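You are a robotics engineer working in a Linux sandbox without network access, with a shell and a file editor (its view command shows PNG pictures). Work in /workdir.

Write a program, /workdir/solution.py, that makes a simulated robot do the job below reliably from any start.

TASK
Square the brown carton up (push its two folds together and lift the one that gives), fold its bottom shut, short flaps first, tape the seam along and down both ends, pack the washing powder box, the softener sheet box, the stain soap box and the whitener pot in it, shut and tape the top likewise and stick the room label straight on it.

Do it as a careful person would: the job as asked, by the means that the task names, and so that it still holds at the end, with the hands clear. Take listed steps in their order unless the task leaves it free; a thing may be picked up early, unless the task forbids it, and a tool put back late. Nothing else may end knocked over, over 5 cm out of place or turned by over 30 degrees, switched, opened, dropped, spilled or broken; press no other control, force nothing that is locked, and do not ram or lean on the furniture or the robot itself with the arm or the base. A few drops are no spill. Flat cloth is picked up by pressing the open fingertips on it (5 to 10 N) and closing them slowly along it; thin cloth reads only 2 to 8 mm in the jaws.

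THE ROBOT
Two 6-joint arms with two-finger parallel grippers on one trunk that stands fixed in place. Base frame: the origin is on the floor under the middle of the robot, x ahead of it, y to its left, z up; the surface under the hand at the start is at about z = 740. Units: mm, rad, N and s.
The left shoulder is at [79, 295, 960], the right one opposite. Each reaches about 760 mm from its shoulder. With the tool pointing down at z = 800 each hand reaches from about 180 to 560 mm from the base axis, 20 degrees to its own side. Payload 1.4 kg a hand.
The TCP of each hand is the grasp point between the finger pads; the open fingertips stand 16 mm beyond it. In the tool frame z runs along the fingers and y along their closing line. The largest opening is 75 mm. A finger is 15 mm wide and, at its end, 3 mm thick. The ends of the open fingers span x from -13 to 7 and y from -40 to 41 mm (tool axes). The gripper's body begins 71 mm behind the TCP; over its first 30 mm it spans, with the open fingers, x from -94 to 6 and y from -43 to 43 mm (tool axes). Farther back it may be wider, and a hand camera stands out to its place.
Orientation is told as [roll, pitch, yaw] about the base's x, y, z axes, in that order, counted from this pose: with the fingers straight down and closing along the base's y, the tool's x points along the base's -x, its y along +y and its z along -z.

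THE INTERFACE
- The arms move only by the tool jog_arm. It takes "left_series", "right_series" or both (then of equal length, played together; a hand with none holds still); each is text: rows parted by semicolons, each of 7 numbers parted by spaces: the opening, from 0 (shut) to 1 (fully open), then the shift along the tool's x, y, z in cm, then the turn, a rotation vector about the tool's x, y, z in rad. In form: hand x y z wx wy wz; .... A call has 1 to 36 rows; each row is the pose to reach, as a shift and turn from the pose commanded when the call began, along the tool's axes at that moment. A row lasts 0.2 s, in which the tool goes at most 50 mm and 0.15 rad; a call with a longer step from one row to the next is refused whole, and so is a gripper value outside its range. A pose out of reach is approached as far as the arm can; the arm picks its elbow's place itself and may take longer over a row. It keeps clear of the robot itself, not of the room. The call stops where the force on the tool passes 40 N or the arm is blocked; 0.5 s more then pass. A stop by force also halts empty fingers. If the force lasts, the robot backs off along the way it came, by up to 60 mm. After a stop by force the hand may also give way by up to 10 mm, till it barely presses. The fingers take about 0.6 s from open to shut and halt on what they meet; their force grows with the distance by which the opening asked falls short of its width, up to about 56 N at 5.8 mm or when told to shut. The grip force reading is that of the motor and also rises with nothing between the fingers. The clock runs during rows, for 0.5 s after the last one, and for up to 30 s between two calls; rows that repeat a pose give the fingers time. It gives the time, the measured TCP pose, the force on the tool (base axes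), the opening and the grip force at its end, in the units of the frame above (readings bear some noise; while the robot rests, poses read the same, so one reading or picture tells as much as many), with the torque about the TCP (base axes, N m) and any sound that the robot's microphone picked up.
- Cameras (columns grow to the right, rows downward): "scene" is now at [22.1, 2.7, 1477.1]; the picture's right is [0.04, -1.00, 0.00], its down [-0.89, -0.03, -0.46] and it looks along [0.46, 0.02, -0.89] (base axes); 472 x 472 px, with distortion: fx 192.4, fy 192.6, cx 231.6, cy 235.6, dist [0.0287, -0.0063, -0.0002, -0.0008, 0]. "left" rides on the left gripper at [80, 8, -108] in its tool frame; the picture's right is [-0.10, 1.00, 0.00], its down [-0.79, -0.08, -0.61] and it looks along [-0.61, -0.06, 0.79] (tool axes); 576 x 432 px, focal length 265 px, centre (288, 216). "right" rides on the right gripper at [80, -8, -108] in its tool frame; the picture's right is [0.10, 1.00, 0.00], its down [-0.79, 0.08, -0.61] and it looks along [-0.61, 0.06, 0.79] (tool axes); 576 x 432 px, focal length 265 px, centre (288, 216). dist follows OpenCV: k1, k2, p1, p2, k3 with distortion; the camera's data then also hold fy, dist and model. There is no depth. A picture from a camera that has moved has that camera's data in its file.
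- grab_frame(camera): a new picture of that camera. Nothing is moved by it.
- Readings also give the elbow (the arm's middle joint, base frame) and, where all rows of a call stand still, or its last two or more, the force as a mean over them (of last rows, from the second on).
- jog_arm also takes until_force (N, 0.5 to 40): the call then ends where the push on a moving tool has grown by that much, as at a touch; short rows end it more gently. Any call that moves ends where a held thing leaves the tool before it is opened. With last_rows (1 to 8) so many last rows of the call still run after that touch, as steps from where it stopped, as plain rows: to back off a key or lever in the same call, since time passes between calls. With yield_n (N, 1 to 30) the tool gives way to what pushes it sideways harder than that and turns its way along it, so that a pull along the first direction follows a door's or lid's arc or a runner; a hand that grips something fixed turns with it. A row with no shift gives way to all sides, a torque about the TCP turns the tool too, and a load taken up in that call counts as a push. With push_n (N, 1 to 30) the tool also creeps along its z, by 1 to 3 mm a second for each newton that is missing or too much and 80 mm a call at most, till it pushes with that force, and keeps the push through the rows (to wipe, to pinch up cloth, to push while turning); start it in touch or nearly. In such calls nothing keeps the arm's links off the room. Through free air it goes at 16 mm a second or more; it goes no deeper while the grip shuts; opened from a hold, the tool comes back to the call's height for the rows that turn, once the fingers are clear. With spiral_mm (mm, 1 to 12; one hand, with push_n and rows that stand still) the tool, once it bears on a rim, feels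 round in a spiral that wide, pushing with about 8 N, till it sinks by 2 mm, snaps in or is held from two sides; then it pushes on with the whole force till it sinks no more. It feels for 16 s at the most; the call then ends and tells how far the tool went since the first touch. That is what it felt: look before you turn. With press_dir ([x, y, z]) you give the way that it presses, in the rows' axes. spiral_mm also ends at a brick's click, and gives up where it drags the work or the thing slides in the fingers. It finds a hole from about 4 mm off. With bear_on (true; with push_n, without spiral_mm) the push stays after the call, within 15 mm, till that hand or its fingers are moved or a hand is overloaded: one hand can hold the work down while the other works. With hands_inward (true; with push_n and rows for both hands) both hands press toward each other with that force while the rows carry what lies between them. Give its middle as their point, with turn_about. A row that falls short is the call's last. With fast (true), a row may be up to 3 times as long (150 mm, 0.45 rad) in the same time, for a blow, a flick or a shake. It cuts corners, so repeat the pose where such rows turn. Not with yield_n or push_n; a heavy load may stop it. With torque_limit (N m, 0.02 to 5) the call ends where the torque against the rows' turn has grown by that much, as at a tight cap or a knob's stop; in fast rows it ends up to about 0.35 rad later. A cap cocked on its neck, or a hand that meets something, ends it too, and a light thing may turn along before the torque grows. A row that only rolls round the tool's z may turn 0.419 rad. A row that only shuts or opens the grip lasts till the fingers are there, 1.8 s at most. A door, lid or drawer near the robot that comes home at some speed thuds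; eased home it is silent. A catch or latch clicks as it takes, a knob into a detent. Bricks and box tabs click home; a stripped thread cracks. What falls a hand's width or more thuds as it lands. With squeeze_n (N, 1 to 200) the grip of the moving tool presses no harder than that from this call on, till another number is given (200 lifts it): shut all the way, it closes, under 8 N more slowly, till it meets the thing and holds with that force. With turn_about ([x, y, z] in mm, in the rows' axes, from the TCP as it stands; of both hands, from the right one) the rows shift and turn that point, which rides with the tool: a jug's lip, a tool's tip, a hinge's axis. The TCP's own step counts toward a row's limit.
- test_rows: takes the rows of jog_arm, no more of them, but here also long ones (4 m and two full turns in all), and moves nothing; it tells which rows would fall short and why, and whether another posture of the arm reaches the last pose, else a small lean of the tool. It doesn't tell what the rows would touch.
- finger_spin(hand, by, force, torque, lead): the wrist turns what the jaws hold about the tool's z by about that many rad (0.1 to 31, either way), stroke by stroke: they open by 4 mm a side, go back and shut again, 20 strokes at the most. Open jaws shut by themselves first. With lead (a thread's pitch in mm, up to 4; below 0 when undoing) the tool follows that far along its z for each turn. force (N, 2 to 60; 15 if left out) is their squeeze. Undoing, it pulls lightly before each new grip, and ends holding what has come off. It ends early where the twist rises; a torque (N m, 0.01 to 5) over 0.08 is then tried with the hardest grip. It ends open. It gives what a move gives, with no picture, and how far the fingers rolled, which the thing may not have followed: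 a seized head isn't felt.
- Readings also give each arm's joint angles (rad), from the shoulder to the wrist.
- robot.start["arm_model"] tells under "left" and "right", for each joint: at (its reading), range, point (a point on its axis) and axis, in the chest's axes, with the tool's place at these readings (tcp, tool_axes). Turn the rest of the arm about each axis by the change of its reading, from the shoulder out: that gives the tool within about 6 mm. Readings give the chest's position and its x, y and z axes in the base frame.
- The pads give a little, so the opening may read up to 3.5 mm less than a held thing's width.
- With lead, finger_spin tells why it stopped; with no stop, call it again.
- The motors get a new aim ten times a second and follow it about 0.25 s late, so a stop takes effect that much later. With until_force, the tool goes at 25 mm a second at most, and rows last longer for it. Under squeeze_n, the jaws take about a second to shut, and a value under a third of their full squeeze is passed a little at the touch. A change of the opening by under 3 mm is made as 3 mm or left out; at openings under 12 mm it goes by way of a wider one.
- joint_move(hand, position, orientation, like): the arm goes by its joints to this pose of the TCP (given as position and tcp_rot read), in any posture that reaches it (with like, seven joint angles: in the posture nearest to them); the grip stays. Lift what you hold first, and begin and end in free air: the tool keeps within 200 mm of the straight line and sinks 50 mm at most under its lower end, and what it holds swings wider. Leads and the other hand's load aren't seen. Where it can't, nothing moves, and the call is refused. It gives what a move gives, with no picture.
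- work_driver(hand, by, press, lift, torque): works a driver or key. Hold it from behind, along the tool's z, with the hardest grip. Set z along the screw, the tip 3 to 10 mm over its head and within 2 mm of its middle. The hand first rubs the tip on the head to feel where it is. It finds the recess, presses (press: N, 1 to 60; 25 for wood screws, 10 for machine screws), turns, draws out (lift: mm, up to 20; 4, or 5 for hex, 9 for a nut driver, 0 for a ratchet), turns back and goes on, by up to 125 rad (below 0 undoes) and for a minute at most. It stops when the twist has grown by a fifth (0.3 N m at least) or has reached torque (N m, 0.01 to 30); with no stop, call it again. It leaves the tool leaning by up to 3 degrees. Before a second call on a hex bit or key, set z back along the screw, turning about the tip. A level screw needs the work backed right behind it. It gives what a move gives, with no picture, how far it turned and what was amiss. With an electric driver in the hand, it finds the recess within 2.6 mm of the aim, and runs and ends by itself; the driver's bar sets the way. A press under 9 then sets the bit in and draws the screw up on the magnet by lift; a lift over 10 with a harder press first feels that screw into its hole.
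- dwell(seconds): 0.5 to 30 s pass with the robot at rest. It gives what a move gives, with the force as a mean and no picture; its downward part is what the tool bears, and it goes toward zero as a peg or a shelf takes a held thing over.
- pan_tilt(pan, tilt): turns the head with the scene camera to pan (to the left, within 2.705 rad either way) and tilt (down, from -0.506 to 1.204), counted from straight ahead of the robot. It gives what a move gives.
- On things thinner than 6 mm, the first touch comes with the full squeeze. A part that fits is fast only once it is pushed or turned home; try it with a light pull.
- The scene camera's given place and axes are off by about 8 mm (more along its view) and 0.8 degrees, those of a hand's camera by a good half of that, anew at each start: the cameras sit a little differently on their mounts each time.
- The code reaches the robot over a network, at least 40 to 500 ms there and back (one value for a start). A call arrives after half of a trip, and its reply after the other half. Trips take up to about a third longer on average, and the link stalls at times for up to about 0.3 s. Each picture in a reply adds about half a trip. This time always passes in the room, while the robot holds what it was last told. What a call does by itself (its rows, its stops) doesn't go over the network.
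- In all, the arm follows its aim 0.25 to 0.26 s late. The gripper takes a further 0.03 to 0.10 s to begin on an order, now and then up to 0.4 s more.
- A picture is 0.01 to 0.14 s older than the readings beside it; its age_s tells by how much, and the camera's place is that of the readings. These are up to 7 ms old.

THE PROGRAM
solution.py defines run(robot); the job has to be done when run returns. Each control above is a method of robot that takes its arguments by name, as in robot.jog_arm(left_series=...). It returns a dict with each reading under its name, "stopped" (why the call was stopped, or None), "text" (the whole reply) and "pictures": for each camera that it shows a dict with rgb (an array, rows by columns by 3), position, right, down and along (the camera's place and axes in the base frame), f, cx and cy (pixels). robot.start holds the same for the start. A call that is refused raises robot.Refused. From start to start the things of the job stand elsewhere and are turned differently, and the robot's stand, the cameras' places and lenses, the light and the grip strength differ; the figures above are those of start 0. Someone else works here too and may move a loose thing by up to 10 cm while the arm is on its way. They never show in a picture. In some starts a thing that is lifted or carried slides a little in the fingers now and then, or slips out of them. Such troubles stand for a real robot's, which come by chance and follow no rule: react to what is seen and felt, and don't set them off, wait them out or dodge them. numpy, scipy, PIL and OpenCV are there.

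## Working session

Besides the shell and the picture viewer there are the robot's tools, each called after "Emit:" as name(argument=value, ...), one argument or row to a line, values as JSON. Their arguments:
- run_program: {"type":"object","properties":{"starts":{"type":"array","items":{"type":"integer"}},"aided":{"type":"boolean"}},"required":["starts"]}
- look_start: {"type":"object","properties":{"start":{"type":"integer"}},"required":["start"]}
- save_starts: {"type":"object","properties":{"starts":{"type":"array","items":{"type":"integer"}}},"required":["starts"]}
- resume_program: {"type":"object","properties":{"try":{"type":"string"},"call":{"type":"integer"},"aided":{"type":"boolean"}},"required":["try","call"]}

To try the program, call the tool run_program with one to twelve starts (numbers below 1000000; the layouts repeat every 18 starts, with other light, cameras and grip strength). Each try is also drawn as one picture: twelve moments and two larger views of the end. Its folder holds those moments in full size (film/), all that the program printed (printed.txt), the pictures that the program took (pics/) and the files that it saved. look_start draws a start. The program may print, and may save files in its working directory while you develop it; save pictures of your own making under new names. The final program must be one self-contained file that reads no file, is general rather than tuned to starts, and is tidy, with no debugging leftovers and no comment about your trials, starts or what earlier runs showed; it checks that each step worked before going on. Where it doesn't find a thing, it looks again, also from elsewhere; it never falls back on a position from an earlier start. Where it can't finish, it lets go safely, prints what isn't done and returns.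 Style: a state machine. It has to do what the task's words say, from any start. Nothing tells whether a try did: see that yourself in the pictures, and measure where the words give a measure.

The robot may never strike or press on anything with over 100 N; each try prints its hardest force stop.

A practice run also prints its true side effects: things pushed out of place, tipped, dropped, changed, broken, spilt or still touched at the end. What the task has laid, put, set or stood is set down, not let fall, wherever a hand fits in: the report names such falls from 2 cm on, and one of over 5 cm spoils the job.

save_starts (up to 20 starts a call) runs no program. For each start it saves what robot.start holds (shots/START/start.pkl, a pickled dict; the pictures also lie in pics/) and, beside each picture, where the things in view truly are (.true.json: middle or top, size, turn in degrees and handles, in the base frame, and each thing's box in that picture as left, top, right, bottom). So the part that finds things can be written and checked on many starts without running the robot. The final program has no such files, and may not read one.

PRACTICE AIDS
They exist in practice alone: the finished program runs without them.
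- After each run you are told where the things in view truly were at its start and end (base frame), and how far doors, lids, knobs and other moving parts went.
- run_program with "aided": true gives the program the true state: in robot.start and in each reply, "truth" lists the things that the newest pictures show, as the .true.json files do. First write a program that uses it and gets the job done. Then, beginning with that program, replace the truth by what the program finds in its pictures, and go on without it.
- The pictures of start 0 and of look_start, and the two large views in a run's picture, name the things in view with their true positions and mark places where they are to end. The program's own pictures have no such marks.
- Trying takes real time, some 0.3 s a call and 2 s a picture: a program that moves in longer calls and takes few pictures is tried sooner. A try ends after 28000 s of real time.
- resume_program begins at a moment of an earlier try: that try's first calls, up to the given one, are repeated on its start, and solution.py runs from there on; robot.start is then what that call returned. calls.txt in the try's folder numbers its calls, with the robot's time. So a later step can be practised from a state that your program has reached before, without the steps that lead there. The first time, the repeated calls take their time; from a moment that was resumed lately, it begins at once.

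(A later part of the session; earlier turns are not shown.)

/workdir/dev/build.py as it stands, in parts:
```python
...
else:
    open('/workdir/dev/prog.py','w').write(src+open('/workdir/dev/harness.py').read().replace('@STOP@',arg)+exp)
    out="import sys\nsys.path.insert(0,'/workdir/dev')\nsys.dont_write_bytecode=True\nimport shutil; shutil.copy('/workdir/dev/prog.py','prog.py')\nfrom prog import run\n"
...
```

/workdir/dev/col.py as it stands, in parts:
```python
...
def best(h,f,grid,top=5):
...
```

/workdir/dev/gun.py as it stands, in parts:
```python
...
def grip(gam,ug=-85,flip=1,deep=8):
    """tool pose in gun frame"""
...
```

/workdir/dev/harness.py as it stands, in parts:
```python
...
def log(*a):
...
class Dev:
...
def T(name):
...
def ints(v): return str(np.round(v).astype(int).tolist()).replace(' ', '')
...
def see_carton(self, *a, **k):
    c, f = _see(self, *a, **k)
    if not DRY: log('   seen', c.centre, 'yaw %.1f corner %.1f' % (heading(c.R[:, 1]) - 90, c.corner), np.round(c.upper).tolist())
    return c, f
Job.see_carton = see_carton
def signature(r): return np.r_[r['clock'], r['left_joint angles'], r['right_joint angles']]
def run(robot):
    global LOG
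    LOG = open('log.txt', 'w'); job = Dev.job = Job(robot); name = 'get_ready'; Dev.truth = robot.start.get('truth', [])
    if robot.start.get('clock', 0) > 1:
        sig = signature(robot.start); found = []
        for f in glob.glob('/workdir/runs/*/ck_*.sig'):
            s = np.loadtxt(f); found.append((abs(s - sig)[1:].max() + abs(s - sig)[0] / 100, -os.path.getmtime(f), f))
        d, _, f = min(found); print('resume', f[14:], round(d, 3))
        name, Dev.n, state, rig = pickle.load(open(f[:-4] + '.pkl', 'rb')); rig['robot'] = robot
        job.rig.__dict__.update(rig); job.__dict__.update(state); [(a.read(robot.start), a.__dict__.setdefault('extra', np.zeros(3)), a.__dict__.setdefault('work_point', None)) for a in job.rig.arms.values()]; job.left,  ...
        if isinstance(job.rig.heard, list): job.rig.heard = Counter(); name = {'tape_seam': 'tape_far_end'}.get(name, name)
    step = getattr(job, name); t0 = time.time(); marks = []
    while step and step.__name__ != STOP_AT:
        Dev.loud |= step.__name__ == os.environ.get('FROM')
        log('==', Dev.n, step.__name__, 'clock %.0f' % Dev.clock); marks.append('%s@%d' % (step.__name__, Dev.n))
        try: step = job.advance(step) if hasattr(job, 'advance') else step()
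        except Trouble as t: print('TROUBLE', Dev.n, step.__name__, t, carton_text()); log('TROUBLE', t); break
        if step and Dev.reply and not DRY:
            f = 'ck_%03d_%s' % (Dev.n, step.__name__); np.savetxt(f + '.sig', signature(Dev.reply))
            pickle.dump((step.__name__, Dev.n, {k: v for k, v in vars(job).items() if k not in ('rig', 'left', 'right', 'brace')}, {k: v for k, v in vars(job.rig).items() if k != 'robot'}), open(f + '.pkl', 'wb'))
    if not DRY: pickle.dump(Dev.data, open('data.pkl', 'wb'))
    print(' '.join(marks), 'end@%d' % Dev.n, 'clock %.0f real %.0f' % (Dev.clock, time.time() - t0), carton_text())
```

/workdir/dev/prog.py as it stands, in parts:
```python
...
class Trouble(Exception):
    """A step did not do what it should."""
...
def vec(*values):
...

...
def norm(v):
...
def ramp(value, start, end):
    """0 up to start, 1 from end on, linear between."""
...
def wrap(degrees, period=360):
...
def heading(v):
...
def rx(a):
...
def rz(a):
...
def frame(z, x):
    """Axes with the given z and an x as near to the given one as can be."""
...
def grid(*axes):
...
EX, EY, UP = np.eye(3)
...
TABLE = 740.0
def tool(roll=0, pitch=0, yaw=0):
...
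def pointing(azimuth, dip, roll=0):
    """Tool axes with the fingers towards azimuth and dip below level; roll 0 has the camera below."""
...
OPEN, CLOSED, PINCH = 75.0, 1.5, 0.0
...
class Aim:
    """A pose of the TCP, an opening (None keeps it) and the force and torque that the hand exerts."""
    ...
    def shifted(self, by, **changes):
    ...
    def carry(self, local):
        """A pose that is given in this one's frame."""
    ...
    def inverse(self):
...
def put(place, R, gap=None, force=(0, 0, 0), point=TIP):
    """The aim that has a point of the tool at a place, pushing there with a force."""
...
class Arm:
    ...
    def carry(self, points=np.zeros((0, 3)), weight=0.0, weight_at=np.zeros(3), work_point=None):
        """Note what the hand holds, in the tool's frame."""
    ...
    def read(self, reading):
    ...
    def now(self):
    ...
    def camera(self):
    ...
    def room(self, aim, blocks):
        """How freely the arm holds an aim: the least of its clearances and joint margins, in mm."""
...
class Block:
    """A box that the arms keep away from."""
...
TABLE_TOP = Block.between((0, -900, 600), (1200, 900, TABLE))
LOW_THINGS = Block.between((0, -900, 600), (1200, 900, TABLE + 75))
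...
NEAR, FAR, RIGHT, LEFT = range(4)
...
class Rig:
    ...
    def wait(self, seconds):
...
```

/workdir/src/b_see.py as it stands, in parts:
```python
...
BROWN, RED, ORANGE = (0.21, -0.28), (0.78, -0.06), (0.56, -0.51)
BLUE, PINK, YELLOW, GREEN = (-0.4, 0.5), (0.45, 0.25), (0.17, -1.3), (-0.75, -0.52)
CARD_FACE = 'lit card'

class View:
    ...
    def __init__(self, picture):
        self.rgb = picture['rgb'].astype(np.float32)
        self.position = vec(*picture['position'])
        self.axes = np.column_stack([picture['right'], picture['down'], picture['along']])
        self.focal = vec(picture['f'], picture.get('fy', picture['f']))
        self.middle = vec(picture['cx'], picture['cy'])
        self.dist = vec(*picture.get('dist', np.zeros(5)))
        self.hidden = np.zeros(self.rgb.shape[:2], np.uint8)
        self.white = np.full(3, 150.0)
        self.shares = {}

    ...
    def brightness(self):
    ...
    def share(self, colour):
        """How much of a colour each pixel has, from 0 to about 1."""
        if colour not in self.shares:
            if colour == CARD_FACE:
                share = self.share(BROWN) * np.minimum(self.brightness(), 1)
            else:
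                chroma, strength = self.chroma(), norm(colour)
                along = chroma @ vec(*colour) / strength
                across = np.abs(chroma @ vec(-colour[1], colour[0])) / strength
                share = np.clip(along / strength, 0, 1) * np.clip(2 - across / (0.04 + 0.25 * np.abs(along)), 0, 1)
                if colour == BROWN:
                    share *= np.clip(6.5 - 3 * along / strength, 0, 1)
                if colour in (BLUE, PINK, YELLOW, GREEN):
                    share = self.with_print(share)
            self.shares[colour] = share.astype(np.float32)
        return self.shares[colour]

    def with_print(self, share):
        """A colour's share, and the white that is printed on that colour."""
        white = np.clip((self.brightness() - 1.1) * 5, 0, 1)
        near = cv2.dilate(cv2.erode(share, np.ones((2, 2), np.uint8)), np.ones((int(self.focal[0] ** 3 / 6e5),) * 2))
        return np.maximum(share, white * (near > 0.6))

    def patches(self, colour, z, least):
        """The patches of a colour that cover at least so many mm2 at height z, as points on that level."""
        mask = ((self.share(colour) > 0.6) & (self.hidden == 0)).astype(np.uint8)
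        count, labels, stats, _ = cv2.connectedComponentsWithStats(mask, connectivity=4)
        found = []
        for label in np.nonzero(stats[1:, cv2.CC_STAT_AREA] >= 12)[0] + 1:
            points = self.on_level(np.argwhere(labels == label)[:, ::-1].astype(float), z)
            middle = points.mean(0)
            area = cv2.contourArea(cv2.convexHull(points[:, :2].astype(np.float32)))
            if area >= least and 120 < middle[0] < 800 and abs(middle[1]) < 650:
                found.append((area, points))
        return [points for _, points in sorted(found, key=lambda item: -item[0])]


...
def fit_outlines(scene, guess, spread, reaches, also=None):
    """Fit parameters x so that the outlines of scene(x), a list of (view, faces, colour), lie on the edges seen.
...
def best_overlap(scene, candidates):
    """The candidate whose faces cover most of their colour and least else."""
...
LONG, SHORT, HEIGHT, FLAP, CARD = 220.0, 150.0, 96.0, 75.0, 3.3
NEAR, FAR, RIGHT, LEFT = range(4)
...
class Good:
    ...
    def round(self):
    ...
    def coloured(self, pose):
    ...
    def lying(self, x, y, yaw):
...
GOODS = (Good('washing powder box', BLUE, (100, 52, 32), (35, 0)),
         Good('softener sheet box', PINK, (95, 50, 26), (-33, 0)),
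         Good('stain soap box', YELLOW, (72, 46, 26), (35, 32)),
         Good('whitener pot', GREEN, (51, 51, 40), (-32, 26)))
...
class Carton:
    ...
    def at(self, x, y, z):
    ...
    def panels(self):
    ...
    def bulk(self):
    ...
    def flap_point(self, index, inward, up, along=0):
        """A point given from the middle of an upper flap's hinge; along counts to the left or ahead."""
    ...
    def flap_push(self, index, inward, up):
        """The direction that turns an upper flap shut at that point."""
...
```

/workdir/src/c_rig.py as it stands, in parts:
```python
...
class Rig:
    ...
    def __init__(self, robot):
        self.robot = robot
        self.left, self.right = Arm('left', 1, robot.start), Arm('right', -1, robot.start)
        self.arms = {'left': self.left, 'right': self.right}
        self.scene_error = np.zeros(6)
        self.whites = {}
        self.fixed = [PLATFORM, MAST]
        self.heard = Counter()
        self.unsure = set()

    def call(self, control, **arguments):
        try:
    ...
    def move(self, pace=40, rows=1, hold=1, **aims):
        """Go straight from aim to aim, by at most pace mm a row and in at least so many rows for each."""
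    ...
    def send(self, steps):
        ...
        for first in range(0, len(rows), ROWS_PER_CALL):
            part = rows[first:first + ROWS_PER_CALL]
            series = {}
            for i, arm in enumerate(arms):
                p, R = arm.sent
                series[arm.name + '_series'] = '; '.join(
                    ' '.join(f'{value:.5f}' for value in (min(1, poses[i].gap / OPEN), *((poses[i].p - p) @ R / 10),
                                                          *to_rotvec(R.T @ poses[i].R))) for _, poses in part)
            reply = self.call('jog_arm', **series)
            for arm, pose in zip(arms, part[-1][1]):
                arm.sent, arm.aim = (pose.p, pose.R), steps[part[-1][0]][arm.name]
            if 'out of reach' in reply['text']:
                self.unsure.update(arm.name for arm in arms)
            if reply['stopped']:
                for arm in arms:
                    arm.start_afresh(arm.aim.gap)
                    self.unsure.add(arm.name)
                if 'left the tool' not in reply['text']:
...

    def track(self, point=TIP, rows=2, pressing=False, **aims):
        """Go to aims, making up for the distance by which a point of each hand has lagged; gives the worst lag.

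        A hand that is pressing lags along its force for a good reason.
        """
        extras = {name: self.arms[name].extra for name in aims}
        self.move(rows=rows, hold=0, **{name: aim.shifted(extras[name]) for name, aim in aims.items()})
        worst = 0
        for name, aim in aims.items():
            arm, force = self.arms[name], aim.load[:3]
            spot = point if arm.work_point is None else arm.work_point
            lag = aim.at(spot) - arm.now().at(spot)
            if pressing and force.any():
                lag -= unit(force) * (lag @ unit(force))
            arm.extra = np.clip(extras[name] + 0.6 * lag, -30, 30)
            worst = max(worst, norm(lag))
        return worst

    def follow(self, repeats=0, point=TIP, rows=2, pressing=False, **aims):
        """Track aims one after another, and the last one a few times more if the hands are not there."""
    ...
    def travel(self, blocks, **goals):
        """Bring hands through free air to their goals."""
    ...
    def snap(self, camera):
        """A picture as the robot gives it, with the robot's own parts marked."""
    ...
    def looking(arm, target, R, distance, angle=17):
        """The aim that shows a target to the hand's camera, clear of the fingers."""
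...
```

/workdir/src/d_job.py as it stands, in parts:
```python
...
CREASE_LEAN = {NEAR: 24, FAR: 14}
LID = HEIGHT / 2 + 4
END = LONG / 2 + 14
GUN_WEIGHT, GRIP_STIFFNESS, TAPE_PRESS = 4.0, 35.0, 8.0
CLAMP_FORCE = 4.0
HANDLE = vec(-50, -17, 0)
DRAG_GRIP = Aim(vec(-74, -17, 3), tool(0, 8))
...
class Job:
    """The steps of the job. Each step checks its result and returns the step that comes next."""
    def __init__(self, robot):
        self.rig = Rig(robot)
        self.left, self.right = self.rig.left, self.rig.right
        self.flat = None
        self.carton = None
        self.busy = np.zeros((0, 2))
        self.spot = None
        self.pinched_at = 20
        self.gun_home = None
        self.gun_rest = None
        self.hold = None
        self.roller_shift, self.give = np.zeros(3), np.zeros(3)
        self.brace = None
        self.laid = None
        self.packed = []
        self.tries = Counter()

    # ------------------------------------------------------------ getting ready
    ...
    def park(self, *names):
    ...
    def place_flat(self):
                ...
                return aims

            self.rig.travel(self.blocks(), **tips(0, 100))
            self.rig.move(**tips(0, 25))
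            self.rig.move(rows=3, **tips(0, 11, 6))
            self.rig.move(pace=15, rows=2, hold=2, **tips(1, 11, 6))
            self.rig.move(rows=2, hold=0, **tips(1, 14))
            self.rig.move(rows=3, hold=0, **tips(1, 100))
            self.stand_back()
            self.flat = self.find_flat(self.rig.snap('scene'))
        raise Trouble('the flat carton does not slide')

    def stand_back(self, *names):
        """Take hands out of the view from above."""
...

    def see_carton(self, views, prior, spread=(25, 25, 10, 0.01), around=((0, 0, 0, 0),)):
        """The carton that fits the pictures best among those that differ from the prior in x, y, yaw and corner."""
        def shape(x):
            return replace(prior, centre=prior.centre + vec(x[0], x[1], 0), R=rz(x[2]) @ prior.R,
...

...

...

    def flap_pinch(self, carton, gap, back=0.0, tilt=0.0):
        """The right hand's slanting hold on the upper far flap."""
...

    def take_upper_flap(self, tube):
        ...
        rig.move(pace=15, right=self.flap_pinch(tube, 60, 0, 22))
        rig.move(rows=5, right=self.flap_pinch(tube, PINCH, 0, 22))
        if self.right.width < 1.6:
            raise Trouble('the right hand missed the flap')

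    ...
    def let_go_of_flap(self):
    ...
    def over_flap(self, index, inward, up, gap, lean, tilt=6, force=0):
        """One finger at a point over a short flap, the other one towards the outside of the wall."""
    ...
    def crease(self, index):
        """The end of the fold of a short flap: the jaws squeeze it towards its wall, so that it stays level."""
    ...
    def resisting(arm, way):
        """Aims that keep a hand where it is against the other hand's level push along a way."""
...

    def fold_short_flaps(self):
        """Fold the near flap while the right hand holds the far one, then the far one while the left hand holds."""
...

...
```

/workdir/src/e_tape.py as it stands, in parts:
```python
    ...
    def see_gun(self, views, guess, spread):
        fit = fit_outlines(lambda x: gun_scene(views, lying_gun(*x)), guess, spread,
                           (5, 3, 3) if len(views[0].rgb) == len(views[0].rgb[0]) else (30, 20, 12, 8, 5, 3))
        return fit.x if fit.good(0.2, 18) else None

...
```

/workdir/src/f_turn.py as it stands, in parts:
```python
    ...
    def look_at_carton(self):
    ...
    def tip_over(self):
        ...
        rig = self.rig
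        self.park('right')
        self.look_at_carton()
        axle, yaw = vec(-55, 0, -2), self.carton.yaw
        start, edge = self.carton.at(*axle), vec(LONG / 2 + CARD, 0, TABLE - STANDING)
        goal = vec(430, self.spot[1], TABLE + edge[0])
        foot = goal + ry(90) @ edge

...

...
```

```bash
cd /workdir && python - <<'E'
s=open('src/b_see.py').read()
s=s.replace('''                if colour in (BLUE, PINK, YELLOW, GREEN):
                    share = self.with_print(share)
''','')
i=s.index("    def with_print"); j=s.index("    def patches(self")
s=s[:i]+s[j:]
s=s.replace('''            if colour == CARD_FACE:
                share = self.share(BROWN) * np.minimum(self.brightness(), 1)
''','''            if colour == CARD_FACE:
                share = self.share(BROWN) * np.minimum(self.brightness(), 1)
            elif colour[0] == PRINTED:
                share = np.maximum(self.share(colour[1]), np.clip((self.brightness() - 1.05) / 0.35, 0, 1))
''').replace("CARD_FACE = 'lit card'","CARD_FACE, PRINTED = 'lit card', 'with white print'")
open('src/b_see.py','w').write(s)

s=open('src/c_rig.py').read()
s=s.replace("        self.unsure = set()\n","        self.unsure = set()\n        self.settings = {}\n")
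s=s.replace("            reply = self.call('jog_arm', **series)\n","            reply = self.call('jog_arm', **series, **self.settings)\n            self.settings = {}\n")
s=s.replace('''    def track(self''','''    def grip(self, arm, force=200):
        """Shut a hand where it is, with no more than that force from now on."""
        self.settings = dict(squeeze_n=force)
        self.move(rows=6, **{arm.name: replace(arm.aim, gap=PINCH)})

    def track(self''')
open('src/c_rig.py','w').write(s)

s=open('src/d_job.py').read()
i=s.index("    def see_carton"); j=s.index("    def flap_pinch")
s=s[:i]+'''    def see_carton(self, views, prior, spread=(25, 25, 10, 0.01), around=((0, 0, 0, 0),), flaps=()):
        """The carton that fits the pictures best.

        It may differ from the prior in x, y, yaw and corner, and in the angles of the upper flaps that are named.
        """
        def shape(x):
            upper = vec(*prior.upper)
            upper[list(flaps)] += x[4:]
            return replace(prior, centre=prior.centre + vec(x[0], x[1], 0), R=rz(x[2]) @ prior.R,
                           corner=prior.corner + x[3], upper=tuple(upper))

        def scene(x):
            faces, roof = shape(x).faces(), shape(x).roof()
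            return [(view, faces, BROWN) for view in views] + [(view, roof, CARD_FACE) for view in views if roof]

        start = best_overlap(lambda x: scene(x)[:len(views)], np.pad(around, ((0, 0), (0, len(flaps)))))
        fit = fit_outlines(scene, start, (*spread, *[15] * len(flaps)), (16, 10, 7, 5, 3, 3)[2 - len(views):])
        return shape(fit.x), fit

'''+s[j:]
s=s.replace("        self.packed = []\n","        self.packed = []\n        self.places = {}\n")
open('src/d_job.py','w').write(s)

s=open('src/f_turn.py').read()
s=s.replace('''        self.stand_back()
        self.look_at_carton()
        return None
''','''        self.park('right')
        self.look_into_carton()
        if self.carton.upper[NEAR] > -35:
            raise Trouble('the near flap sprang back')
        return self.pack
''')
open('src/f_turn.py','w').write(s)
open('src/g_pack.py','w').write('''
    # ------------------------------------------------------------ packing

    def look_into_carton(self):
        """Find the open carton as the left hand sees it."""
        rig = self.rig
        rig.travel(self.blocks(), left=rig.looking(self.left, self.carton.at(-30, 0, 50), tool(0, -15, -25), 330))
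        views = [rig.snap('left'), rig.snap('scene')]
        carton, fit = self.see_carton(views, self.carton, (15, 15, 6, 0.01),
                                      grid((-30, 0, 30), (-30, 0, 30), (-10, 0, 10), [0]), [NEAR])
        if not fit.good(0.3):
            raise Trouble('the open carton is not as it should be')
        self.carton = carton
        return views

    def see_good(self, view, good):
        """Where a good lies in a picture: x, y and yaw, or None."""
        def scene(x):
            return [(view, good.coloured(good.lying(*x)), (PRINTED, good.colour))]

        length, width, height = good.size
        for points in view.patches(good.colour, TABLE + height, 0.25 * length * width)[:3]:
            middle = (points.min(0) + points.max(0)) / 2
            around = grid(range(-12, 13, 6), range(-12, 13, 6), [0] if good.round else range(-90, 90, 10))
            fit = fit_outlines(scene, best_overlap(scene, around + (*middle[:2], 0)), (12, 12, 8),
                               (4, 3, 3) if view.from_above else (14, 9, 6, 4, 3))
            if fit.good(0.45, 6):
                return fit.x
        return None

    def find_good(self, good):
        """Look for a good from above, and if need be with the left hand's camera."""
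        rig = self.rig
        self.park('left')
        view = rig.snap('scene')
        for other in GOODS[len(self.packed):]:
            self.places[other] = self.see_good(view, other)
        for x, y in ((380, 330), (560, 300), (420, 120)):
            if self.places[good] is None:
                rig.travel(self.blocks(), left=rig.looking(self.left, vec(x, y, TABLE), tool(0, -22, -30), 400))
                self.places[good] = self.see_good(rig.snap('left'), good)
        if self.places[good] is None:
            raise Trouble(f'the {good.name} is not to be seen')

    def grip_for(self, good, place):
        """The hold across a good that the arm reaches and that leans most nearly as it must in the carton."""
        blocks = self.rig.fixed + [TABLE_TOP, self.carton.bulk()]
        for other, spot in self.places.items():
            if other not in (good, *self.packed) and spot is not None:
                pose = other.lying(*spot)
                blocks.append(Block(pose.p, pose.R, vec(*other.size) / 2))
        tips = good.lying(*place).at(UP * (good.size[2] / 2 - (22 if good.round else 16)))
        options = []
        for turn, lean, roll in grid(range(0, 360, 20 if good.round else 180), range(-47, 24, 5), (0, -8, 8, -16, 16)):
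            aim = put(tips, rz(place[2] + turn) @ tool(roll, lean), min(OPEN, good.size[1] + 22))
            options.append((abs(lean - PACK_LEAN) + 2 * abs(roll) + abs(wrap(place[2] + turn + 20)) / 30, aim))
        for _, aim in sorted(options, key=lambda option: option[0]):
            if min(self.left.room(aim.shifted(rise * UP), blocks[:len(blocks) if rise else 4]) - least
                   for rise, least in ((0, 4), (25, 4), (70, 10))) > 0:
                return aim
        raise Trouble(f'the {good.name} is out of reach')

    def pick_good(self, good):
        """Take a good from where it lies; gives its pose in the hand."""
        rig = self.rig
        if self.places.get(good) is None:
            self.find_good(good)
        for _ in range(3):
            guess = self.places[good]
            aim = self.grip_for(good, guess)
            rig.travel(self.blocks(), left=aim.shifted(70 * UP - 25 * aim.R[:, 2], gap=OPEN))
            place = self.places[good] = self.see_good(rig.snap('left'), good)
            if place is None:
                raise Trouble(f'the {good.name} is not where it was')
            if norm(place[:2] - guess[:2]) < 25 and abs(wrap(place[2] - guess[2], 180)) < 20:
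                break
        aim = self.grip_for(good, place)
        rig.move(pace=25, hold=0, left=aim.shifted(35 * UP))
        rig.follow(2, left=[aim.shifted(25 * UP), aim])
        rig.grip(self.left, GOODS_SQUEEZE)
        hand, pose = self.left.now(), good.lying(*place)
        hold = hand.inverse().carry(Aim(pose.p, frame(UP, -hand.R[:, 0])))
        hold.p[1] = 0
        self.left.carry(hold.p + np.vstack(good.faces()[:2]) @ hold.R.T, 1.0, hold.p)
        self.places[good] = None
        self.check_holding(good)
        rig.move(pace=20, left=self.left.aim.shifted(70 * UP))
        self.check_holding(good)
        return hold

    def check_holding(self, good):
        if abs(self.left.width - good.size[1] + 1) > 6:
            raise Trouble(f'the {good.name} is not in the hand')

    def pack(self):
        """Put the next good into the carton: two lie side by side in its middle, and the other two on them."""
        rig, good = self.rig, GOODS[len(self.packed)]
        hold = self.pick_good(good)
        carton, (aside, under) = self.carton, good.seat
        lean = np.clip(np.degrees(np.arcsin(hold.R[0, 2])), -15 - under / 3.5, -7)

        def over(rise, gap=PINCH, press=0):
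            high = ramp(rise + under, 90, 225)
            R = carton.R @ rx(np.sign(aside) * 12) @ tool(0, lean + (-30 - lean) * high)
            foot = carton.at(12 - (lean - PACK_LEAN) * 1.2 - 45 * high, aside * (1 - 0.6 * ramp(rise, 45, 100)),
                             under + rise - FLOOR)
            depth = (R @ hold.p)[2] - (self.left.carried @ R.T)[:, 2].min()
            return put(foot + depth * UP, R, gap, -press * UP, hold.p)

        rig.travel(self.blocks(), left=over(225 - under))
        self.check_holding(good)
        rig.move(pace=25, hold=0, left=[over(160 - under), over(100)])
        rig.follow(1, left=[over(70), over(45)])
        rig.follow(left=[over(22, press=0.5), over(8, press=1), over(0, press=3)], rows=3, pressing=True)
        self.check_holding(good)
        way_out = [over(rise, good.size[1] + 9) for rise in (0, 45, 100, 160 - under, 225 - under)]
        self.left.carry()
        self.packed.append(good)
        rig.move(rows=3, left=replace(self.left.now(), gap=way_out[0].gap))
        rig.move(pace=25, hold=0, left=way_out[1:])
        self.look_into_carton()
        return self.pack if len(self.packed) < len(GOODS) else None
''')
s=open('src/d_job.py').read()
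s=s.replace("CLAMP_FORCE = 4.0\n","CLAMP_FORCE, GOODS_SQUEEZE = 4.0, 14\nPACK_LEAN, FLOOR = -12, HEIGHT / 2 - 3\n")
open('src/d_job.py','w').write(s)
s=open('src/b_see.py').read()
s=s.replace("        self.hidden = np.zeros(self.rgb.shape[:2], np.uint8)\n","        self.from_above = self.position[2] > 1400\n        self.hidden = np.zeros(self.rgb.shape[:2], np.uint8)\n")
open('src/b_see.py','w').write(s)
s=open('src/e_tape.py').read()
s=s.replace("if len(views[0].rgb) == len(views[0].rgb[0]) else","if views[0].from_above else")
open('src/e_tape.py','w').write(s)
E
cat dev/dry2.py
```

```text
"""dry2.py start [first step]: geometric dry run; the arms do as told and things are where they are expected"""
import os,sys,pickle,json,glob; os.environ['DRY']='1'; sys.dont_write_bytecode=True; sys.path.insert(0,'/workdir/dev')
import prog; from prog import *
n=sys.argv[1] if len(sys.argv)>1 else '0'
class Fake:
    class Refused(Exception): pass
    def __init__(s): s.start=pickle.load(open(f'/workdir/shots/{n}/start.pkl','rb')); s.t=0
    def __getattr__(s,c):
        def f(**k):
            s.t+=k.get('seconds',.65)+.2*max(k.get(h+'_series','').count(';')+1 for h in ('left','right')); Dev.clock=s.t
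            return dict(text='clock',stopped=None,pictures=s.start['pictures'])
        return f
_p=Rig.play
def play(s,steps):
    _p(s,steps)
    for a in s.arms.values(): a.q=joints_for(a.side,a.aim.p,a.aim.R)[0]-a.offset+PLAY*a.way; a.width=a.aim.gap or 2.6
Rig.play=play
rb=Fake(); TR={t['name']:t for f in glob.glob(f'/workdir/shots/{n}/pics/*true.json') for t in json.load(open(f))['things']}
def find_flat(s,v):
    if s.spot is not None: return vec(400,-60,0)
    c=TR.get('brown carton',dict(centre=[470,-60,0],yaw=-90)); a=c['yaw']+90; return np.r_[(vec(*c['centre'])-75*rz(a)[:,1])[:2],a]
Job.find_flat=find_flat; Job.map_table=lambda s,v:setattr(s.rig,'fixed',[PLATFORM,MAST,Block(vec(550,-60,740)+ry(40)@vec(40,0,160),ry(40),vec(40,270,170))])
prog.fingertips=lambda v:np.zeros((2,2)); prog.best_overlap=lambda s,c:min(c,key=norm)
if os.path.exists('/workdir/dev/stubs.py'): exec(open('/workdir/dev/stubs.py').read())
os.chdir('/tmp'); run(rb)
```

```bash
cd /workdir && python - <<'E'
s=open('src/g_pack.py').read()
s=s.replace('''        hold = hand.inverse().carry(Aim(pose.p, frame(UP, -hand.R[:, 0])))
''','''        ahead = np.cross(hand.R[:, 1], UP)
        hold = hand.inverse().carry(Aim(pose.p, frame(np.cross(ahead, hand.R[:, 1]), ahead)))
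''').replace("len(GOODS) else None","len(GOODS) else self.shut_top")
s+='''
    def shut_top(self):
        """Fold the top shut. The goods leave no room to crease the far flap, so it is held till a long one covers it."""
        rig, carton, self.pinched_at = self.rig, self.carton, 10
        self.stand_back('left')
        rig.travel([LOW_THINGS] + carton.panels(), right=self.flap_pinch(carton, 60, 85, 8))
        rig.move(pace=20, hold=0, right=self.flap_pinch(carton, 60, 30, 8))
        rig.follow(1, right=[self.flap_pinch(carton, 60, 0, 8)])
        self.pinch_flap()
        self.fold_near_flap([(-88, 62, CLOSED, 0, 0), (-86, 20, CLOSED, 0, 0), (-58, 26, CLOSED, 0, 2),
                             (-42, 42, CLOSED, 5, 3), (-24, 53, CLOSED, 12, 3), (-8, 58, 30, 22, 3), (8, 57, 60, 28, 3)])
        self.fold_far_flap([self.over_flap(FAR, 52, up, 14, 15, 18, 4) for up in (17, 4, -2)])
        rig.wait(1)
        self.leave_creases('left')
        self.carton = replace(carton, upper=(88, 90, 0, 0))
        for name in rig.arms:
            way = self.on_long_flap(name, LONG_FOLD, -35 * (name == 'left'))
            rig.travel([LOW_THINGS] + self.carton.panels(), **{name: way[0]})
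            rig.follow(1, **{name: way[1:]})
            if name == 'left':
                self.carton = replace(carton, upper=(90, 90, 0, 90))
                rig.move(pace=25, hold=0, right=[self.over_flap(FAR, 55, up, 14, 15, tilt)
                                                 for up, tilt in ((40, 25), (100, 42))])
        return self.leave_long_flaps(-35)
'''
open('src/g_pack.py','w').write(s)

s=open('src/d_job.py').read()
i=s.index("    def fold_short_flaps")
s=s[:i]+'''    def fold_near_flap(self, lead_in):
        """Fold and crease the near flap while the right hand holds the far one."""
        rig = self.rig
        way = [self.over_flap(NEAR, inward, up, gap, lean, 6, force) for inward, up, gap, lean, force in lead_in +
               [(20, 54, OPEN, 31, 3), (32, 47, OPEN, 29, 4), (43, 34, OPEN, 27, 4), (50, 17, OPEN, 25, 4)]]
        way += self.crease(NEAR)
        rig.travel([LOW_THINGS] + self.carton.panels(), left=way.pop(0))
        rig.follow(left=way, right=self.resisting(self.right, way), repeats=1)
        rig.wait(1)

    def fold_far_flap(self, ending):
        """Let go of the far flap and fold it while the left hand holds the carton."""
        rig = self.rig
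        self.let_go_of_flap()
        rig.move(right=[self.over_flap(FAR, -30, 92, 14, 15, 48), self.over_flap(FAR, -28, 58, 14, 15, 35)])
        way = [self.over_flap(FAR, inward, up, 14, 15, tilt, force) for inward, up, tilt, force in
               ((-12, 58, 35, 0), (5, 57, 33, 2), (20, 54, 30, 3), (32, 47, 25, 4), (43, 34, 18, 4))] + ending
        rig.follow(right=way, left=self.resisting(self.left, way), repeats=1)

    def leave_creases(self, *names):
        ends = {name: NEAR if name == 'left' else FAR for name in names}
        self.rig.move(rows=4, **{name: self.over_flap(index, 46, -35, OPEN, CREASE_LEAN[index])
                                 for name, index in ends.items()})
        self.rig.move(pace=25, hold=0, **{name: [self.over_flap(index, 53, 25, OPEN, CREASE_LEAN[index]),
                                                 self.over_flap(index, 70, 95, OPEN, CREASE_LEAN[index] + 3, 42)]
                                          for name, index in ends.items()})

    def fold_short_flaps(self):
        self.fold_near_flap([(-35, 62, OPEN, 35, 0), (-8, 58, OPEN, 35, 0), (8, 57, OPEN, 33, 2)])
        self.fold_far_flap([self.over_flap(FAR, 50, 17, 45, 15, 11, 4)] + self.crease(FAR))
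        self.rig.wait(8)
        self.leave_creases('left', 'right')
        self.carton = replace(self.carton, upper=(88, 88, 0, 0))
        self.stand_back()
        self.carton, fit = self.see_carton([self.rig.snap('scene')], self.carton, (20, 20, 10, 8))
        return self.fold_long_flaps

    def on_long_flap(self, name, stations, along=0):
        """A fingertip at points over the long flap on that hand's side."""
        carton, index = self.carton, LEFT if name == 'left' else RIGHT
        return [put(carton.flap_point(index, inward, up, along),
                    pointing(carton.yaw / 2 - 75 * self.rig.arms[name].side, 18 + 12 * ramp(inward, 0, 50)), CLOSED,
                    force * carton.flap_push(index, inward, up)) for inward, up, force in stations]

    def fold_long_flaps(self):
        """Push both long flaps shut with a fingertip each."""
        ways = {name: self.on_long_flap(name, LONG_FOLD) for name in self.rig.arms}
        self.rig.travel(self.blocks(), **{name: way.pop(0) for name, way in ways.items()})
        self.rig.follow(1, **ways)
        return self.leave_long_flaps()

    def leave_long_flaps(self, along=0):
        rig, way = self.rig, ((40, 42, 0), (-20, 90, 0))
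        rig.wait(3)
        rig.move(hold=0, left=self.on_long_flap('left', way, along), right=self.on_long_flap('right', way))
        self.carton = replace(self.carton, upper=(90, 90, 52, 52))
        self.stand_back()
        self.carton, fit = self.see_carton([rig.snap('scene')], self.carton, (20, 20, 10, 0.01 if self.packed else 4))
        return self.take_gun
'''
s=s.replace('''        rig.move(rows=5, right=self.flap_pinch(tube, PINCH, 0, 22))
        if self.right.width < 1.6:
''','''        self.pinch_flap()

    def pinch_flap(self):
        self.rig.move(rows=5, right=replace(self.right.aim, gap=PINCH))
        if self.right.width < 1.6:
''')
s=s.replace("LID = HEIGHT / 2 + 4\n","LONG_FOLD = ((-35, 62, 0), (-12, 58, 0), (0, 58, 1), (12, 56, 2), (24, 51, 4), (36, 41, 5), (45, 30, 5), (51, 16, 5),\n             (53, 4, 5))\nLID = HEIGHT / 2 + 4\n")
open('src/d_job.py','w').write(s)
open('dev/stubs.py','a').write('''
def see_good(s,view,g):
    t=TR.get(g.name); return vec(*t['centre'][:2],wrap(t['yaw']+(90 if g.size[0]==72 else 0),180))
Job.see_good=see_good; Job.check_holding=lambda s,g:None
''')
s=open('dev/harness.py').read()
s=s.replace("def signature(r)","""def goods_text(): return ' '.join('%s%s%s' % (t['name'][:4], ints(vec(*t['centre'])), 'y%dt%d' % (t['yaw'], t.get('tilt', 0))) for t in Dev.truth if t['name'] in [g.name for g in GOODS])
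_sg = Job.see_good
def see_good(self, view, good):
    x = _sg(self, view, good); t = T(good.name); log('   good', good.name[:4], x, t and (t['centre'], t['yaw'])); return x
Job.see_good = see_good
def signature(r)""").replace("log('   seen', c.centre, 'yaw %.1f corner %.1f' % (heading(c.R[:, 1]) - 90, c.corner), np.round(c.upper).tolist())","log('   seen', c.centre, 'yaw %.1f corner %.1f' % (heading(c.R[:, 1]) - 90, c.corner), ints(c.upper), goods_text() if self.packed else '')")
s=s.replace("job.rig.__dict__.update(rig);","job.rig.__dict__.update(rig); state = {k: v for k, v in state.items() if k in vars(job)};")
open('dev/harness.py','w').write(s)
E
python dev/build.py && FROM=bend_near_flap_out python dev/dry2.py 4 2>&1 | tail -30 | cut -c1-200
```

```text
    shut_top:1846 arms 44
    shut_top:1847 arms 47
    shut_top:1847 arms 40
    shut_top:1847 arms 32
    shut_top:1847 arms 28
    shut_top:1847 arms 26
    shut_top:1847 arms 30
    shut_top:1850 arms 39
    shut_top:1847 arms 51
    shut_top:1847 arms 42
    shut_top:1847 arms 39
    tape_far_:1572 l room 7
    tape_far_:1572 l room 0
    press_on:1517 l room 0
    press_on:1518 l room 0
    roll:1532 l room 0
    roll:1532 l room 0
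    roll:1532 l room 0
    roll:1532 l room 0
    ease:1524 l room 0
    tape_seam:1591 l room 0; arms 47
    hover:1511 r ik 0.05@1/2 [1.51, -0.94, 3.01, -0.34, 1.72, -0.94]
    hover:1511 r ik -0.03@1/2 [1.52, -0.87, 3.08, -0.49, 1.73, -0.93]
    press_on:1517 r ik -0.03@0/2 [1.49, -0.87, 3.08, -0.49, 1.7, -0.94]
    press_on:1518 r ik -0.02@0/3 [1.44, -0.87, 3.07, -0.48, 1.66, -0.95]
    roll:1532 r ik -0.06@1/2 [1.43, -0.81, 3.11, -0.57, 1.65, -0.95]
    roll:1532 r ik -0.09@1/2 [1.43, -0.72, 3.15, -0.7, 1.65, -0.95]
    roll:1532 r ik -0.13@1/2 [1.43, -0.6, 3.18, -0.86, 1.65, -0.95]
TROUBLE 469 tape_near_end the right hand cannot reach [146. -27. 940.]  
get_ready@0 calibrate@5 place_flat@39 open_carton@48 stand_up@74 square_up@81 fold_short_flaps@91 fold_long_flaps@125 take_gun@138 tape_far_end@156 tape_seam@175 tape_near_end@201 lay_gun_down@218 tip
```

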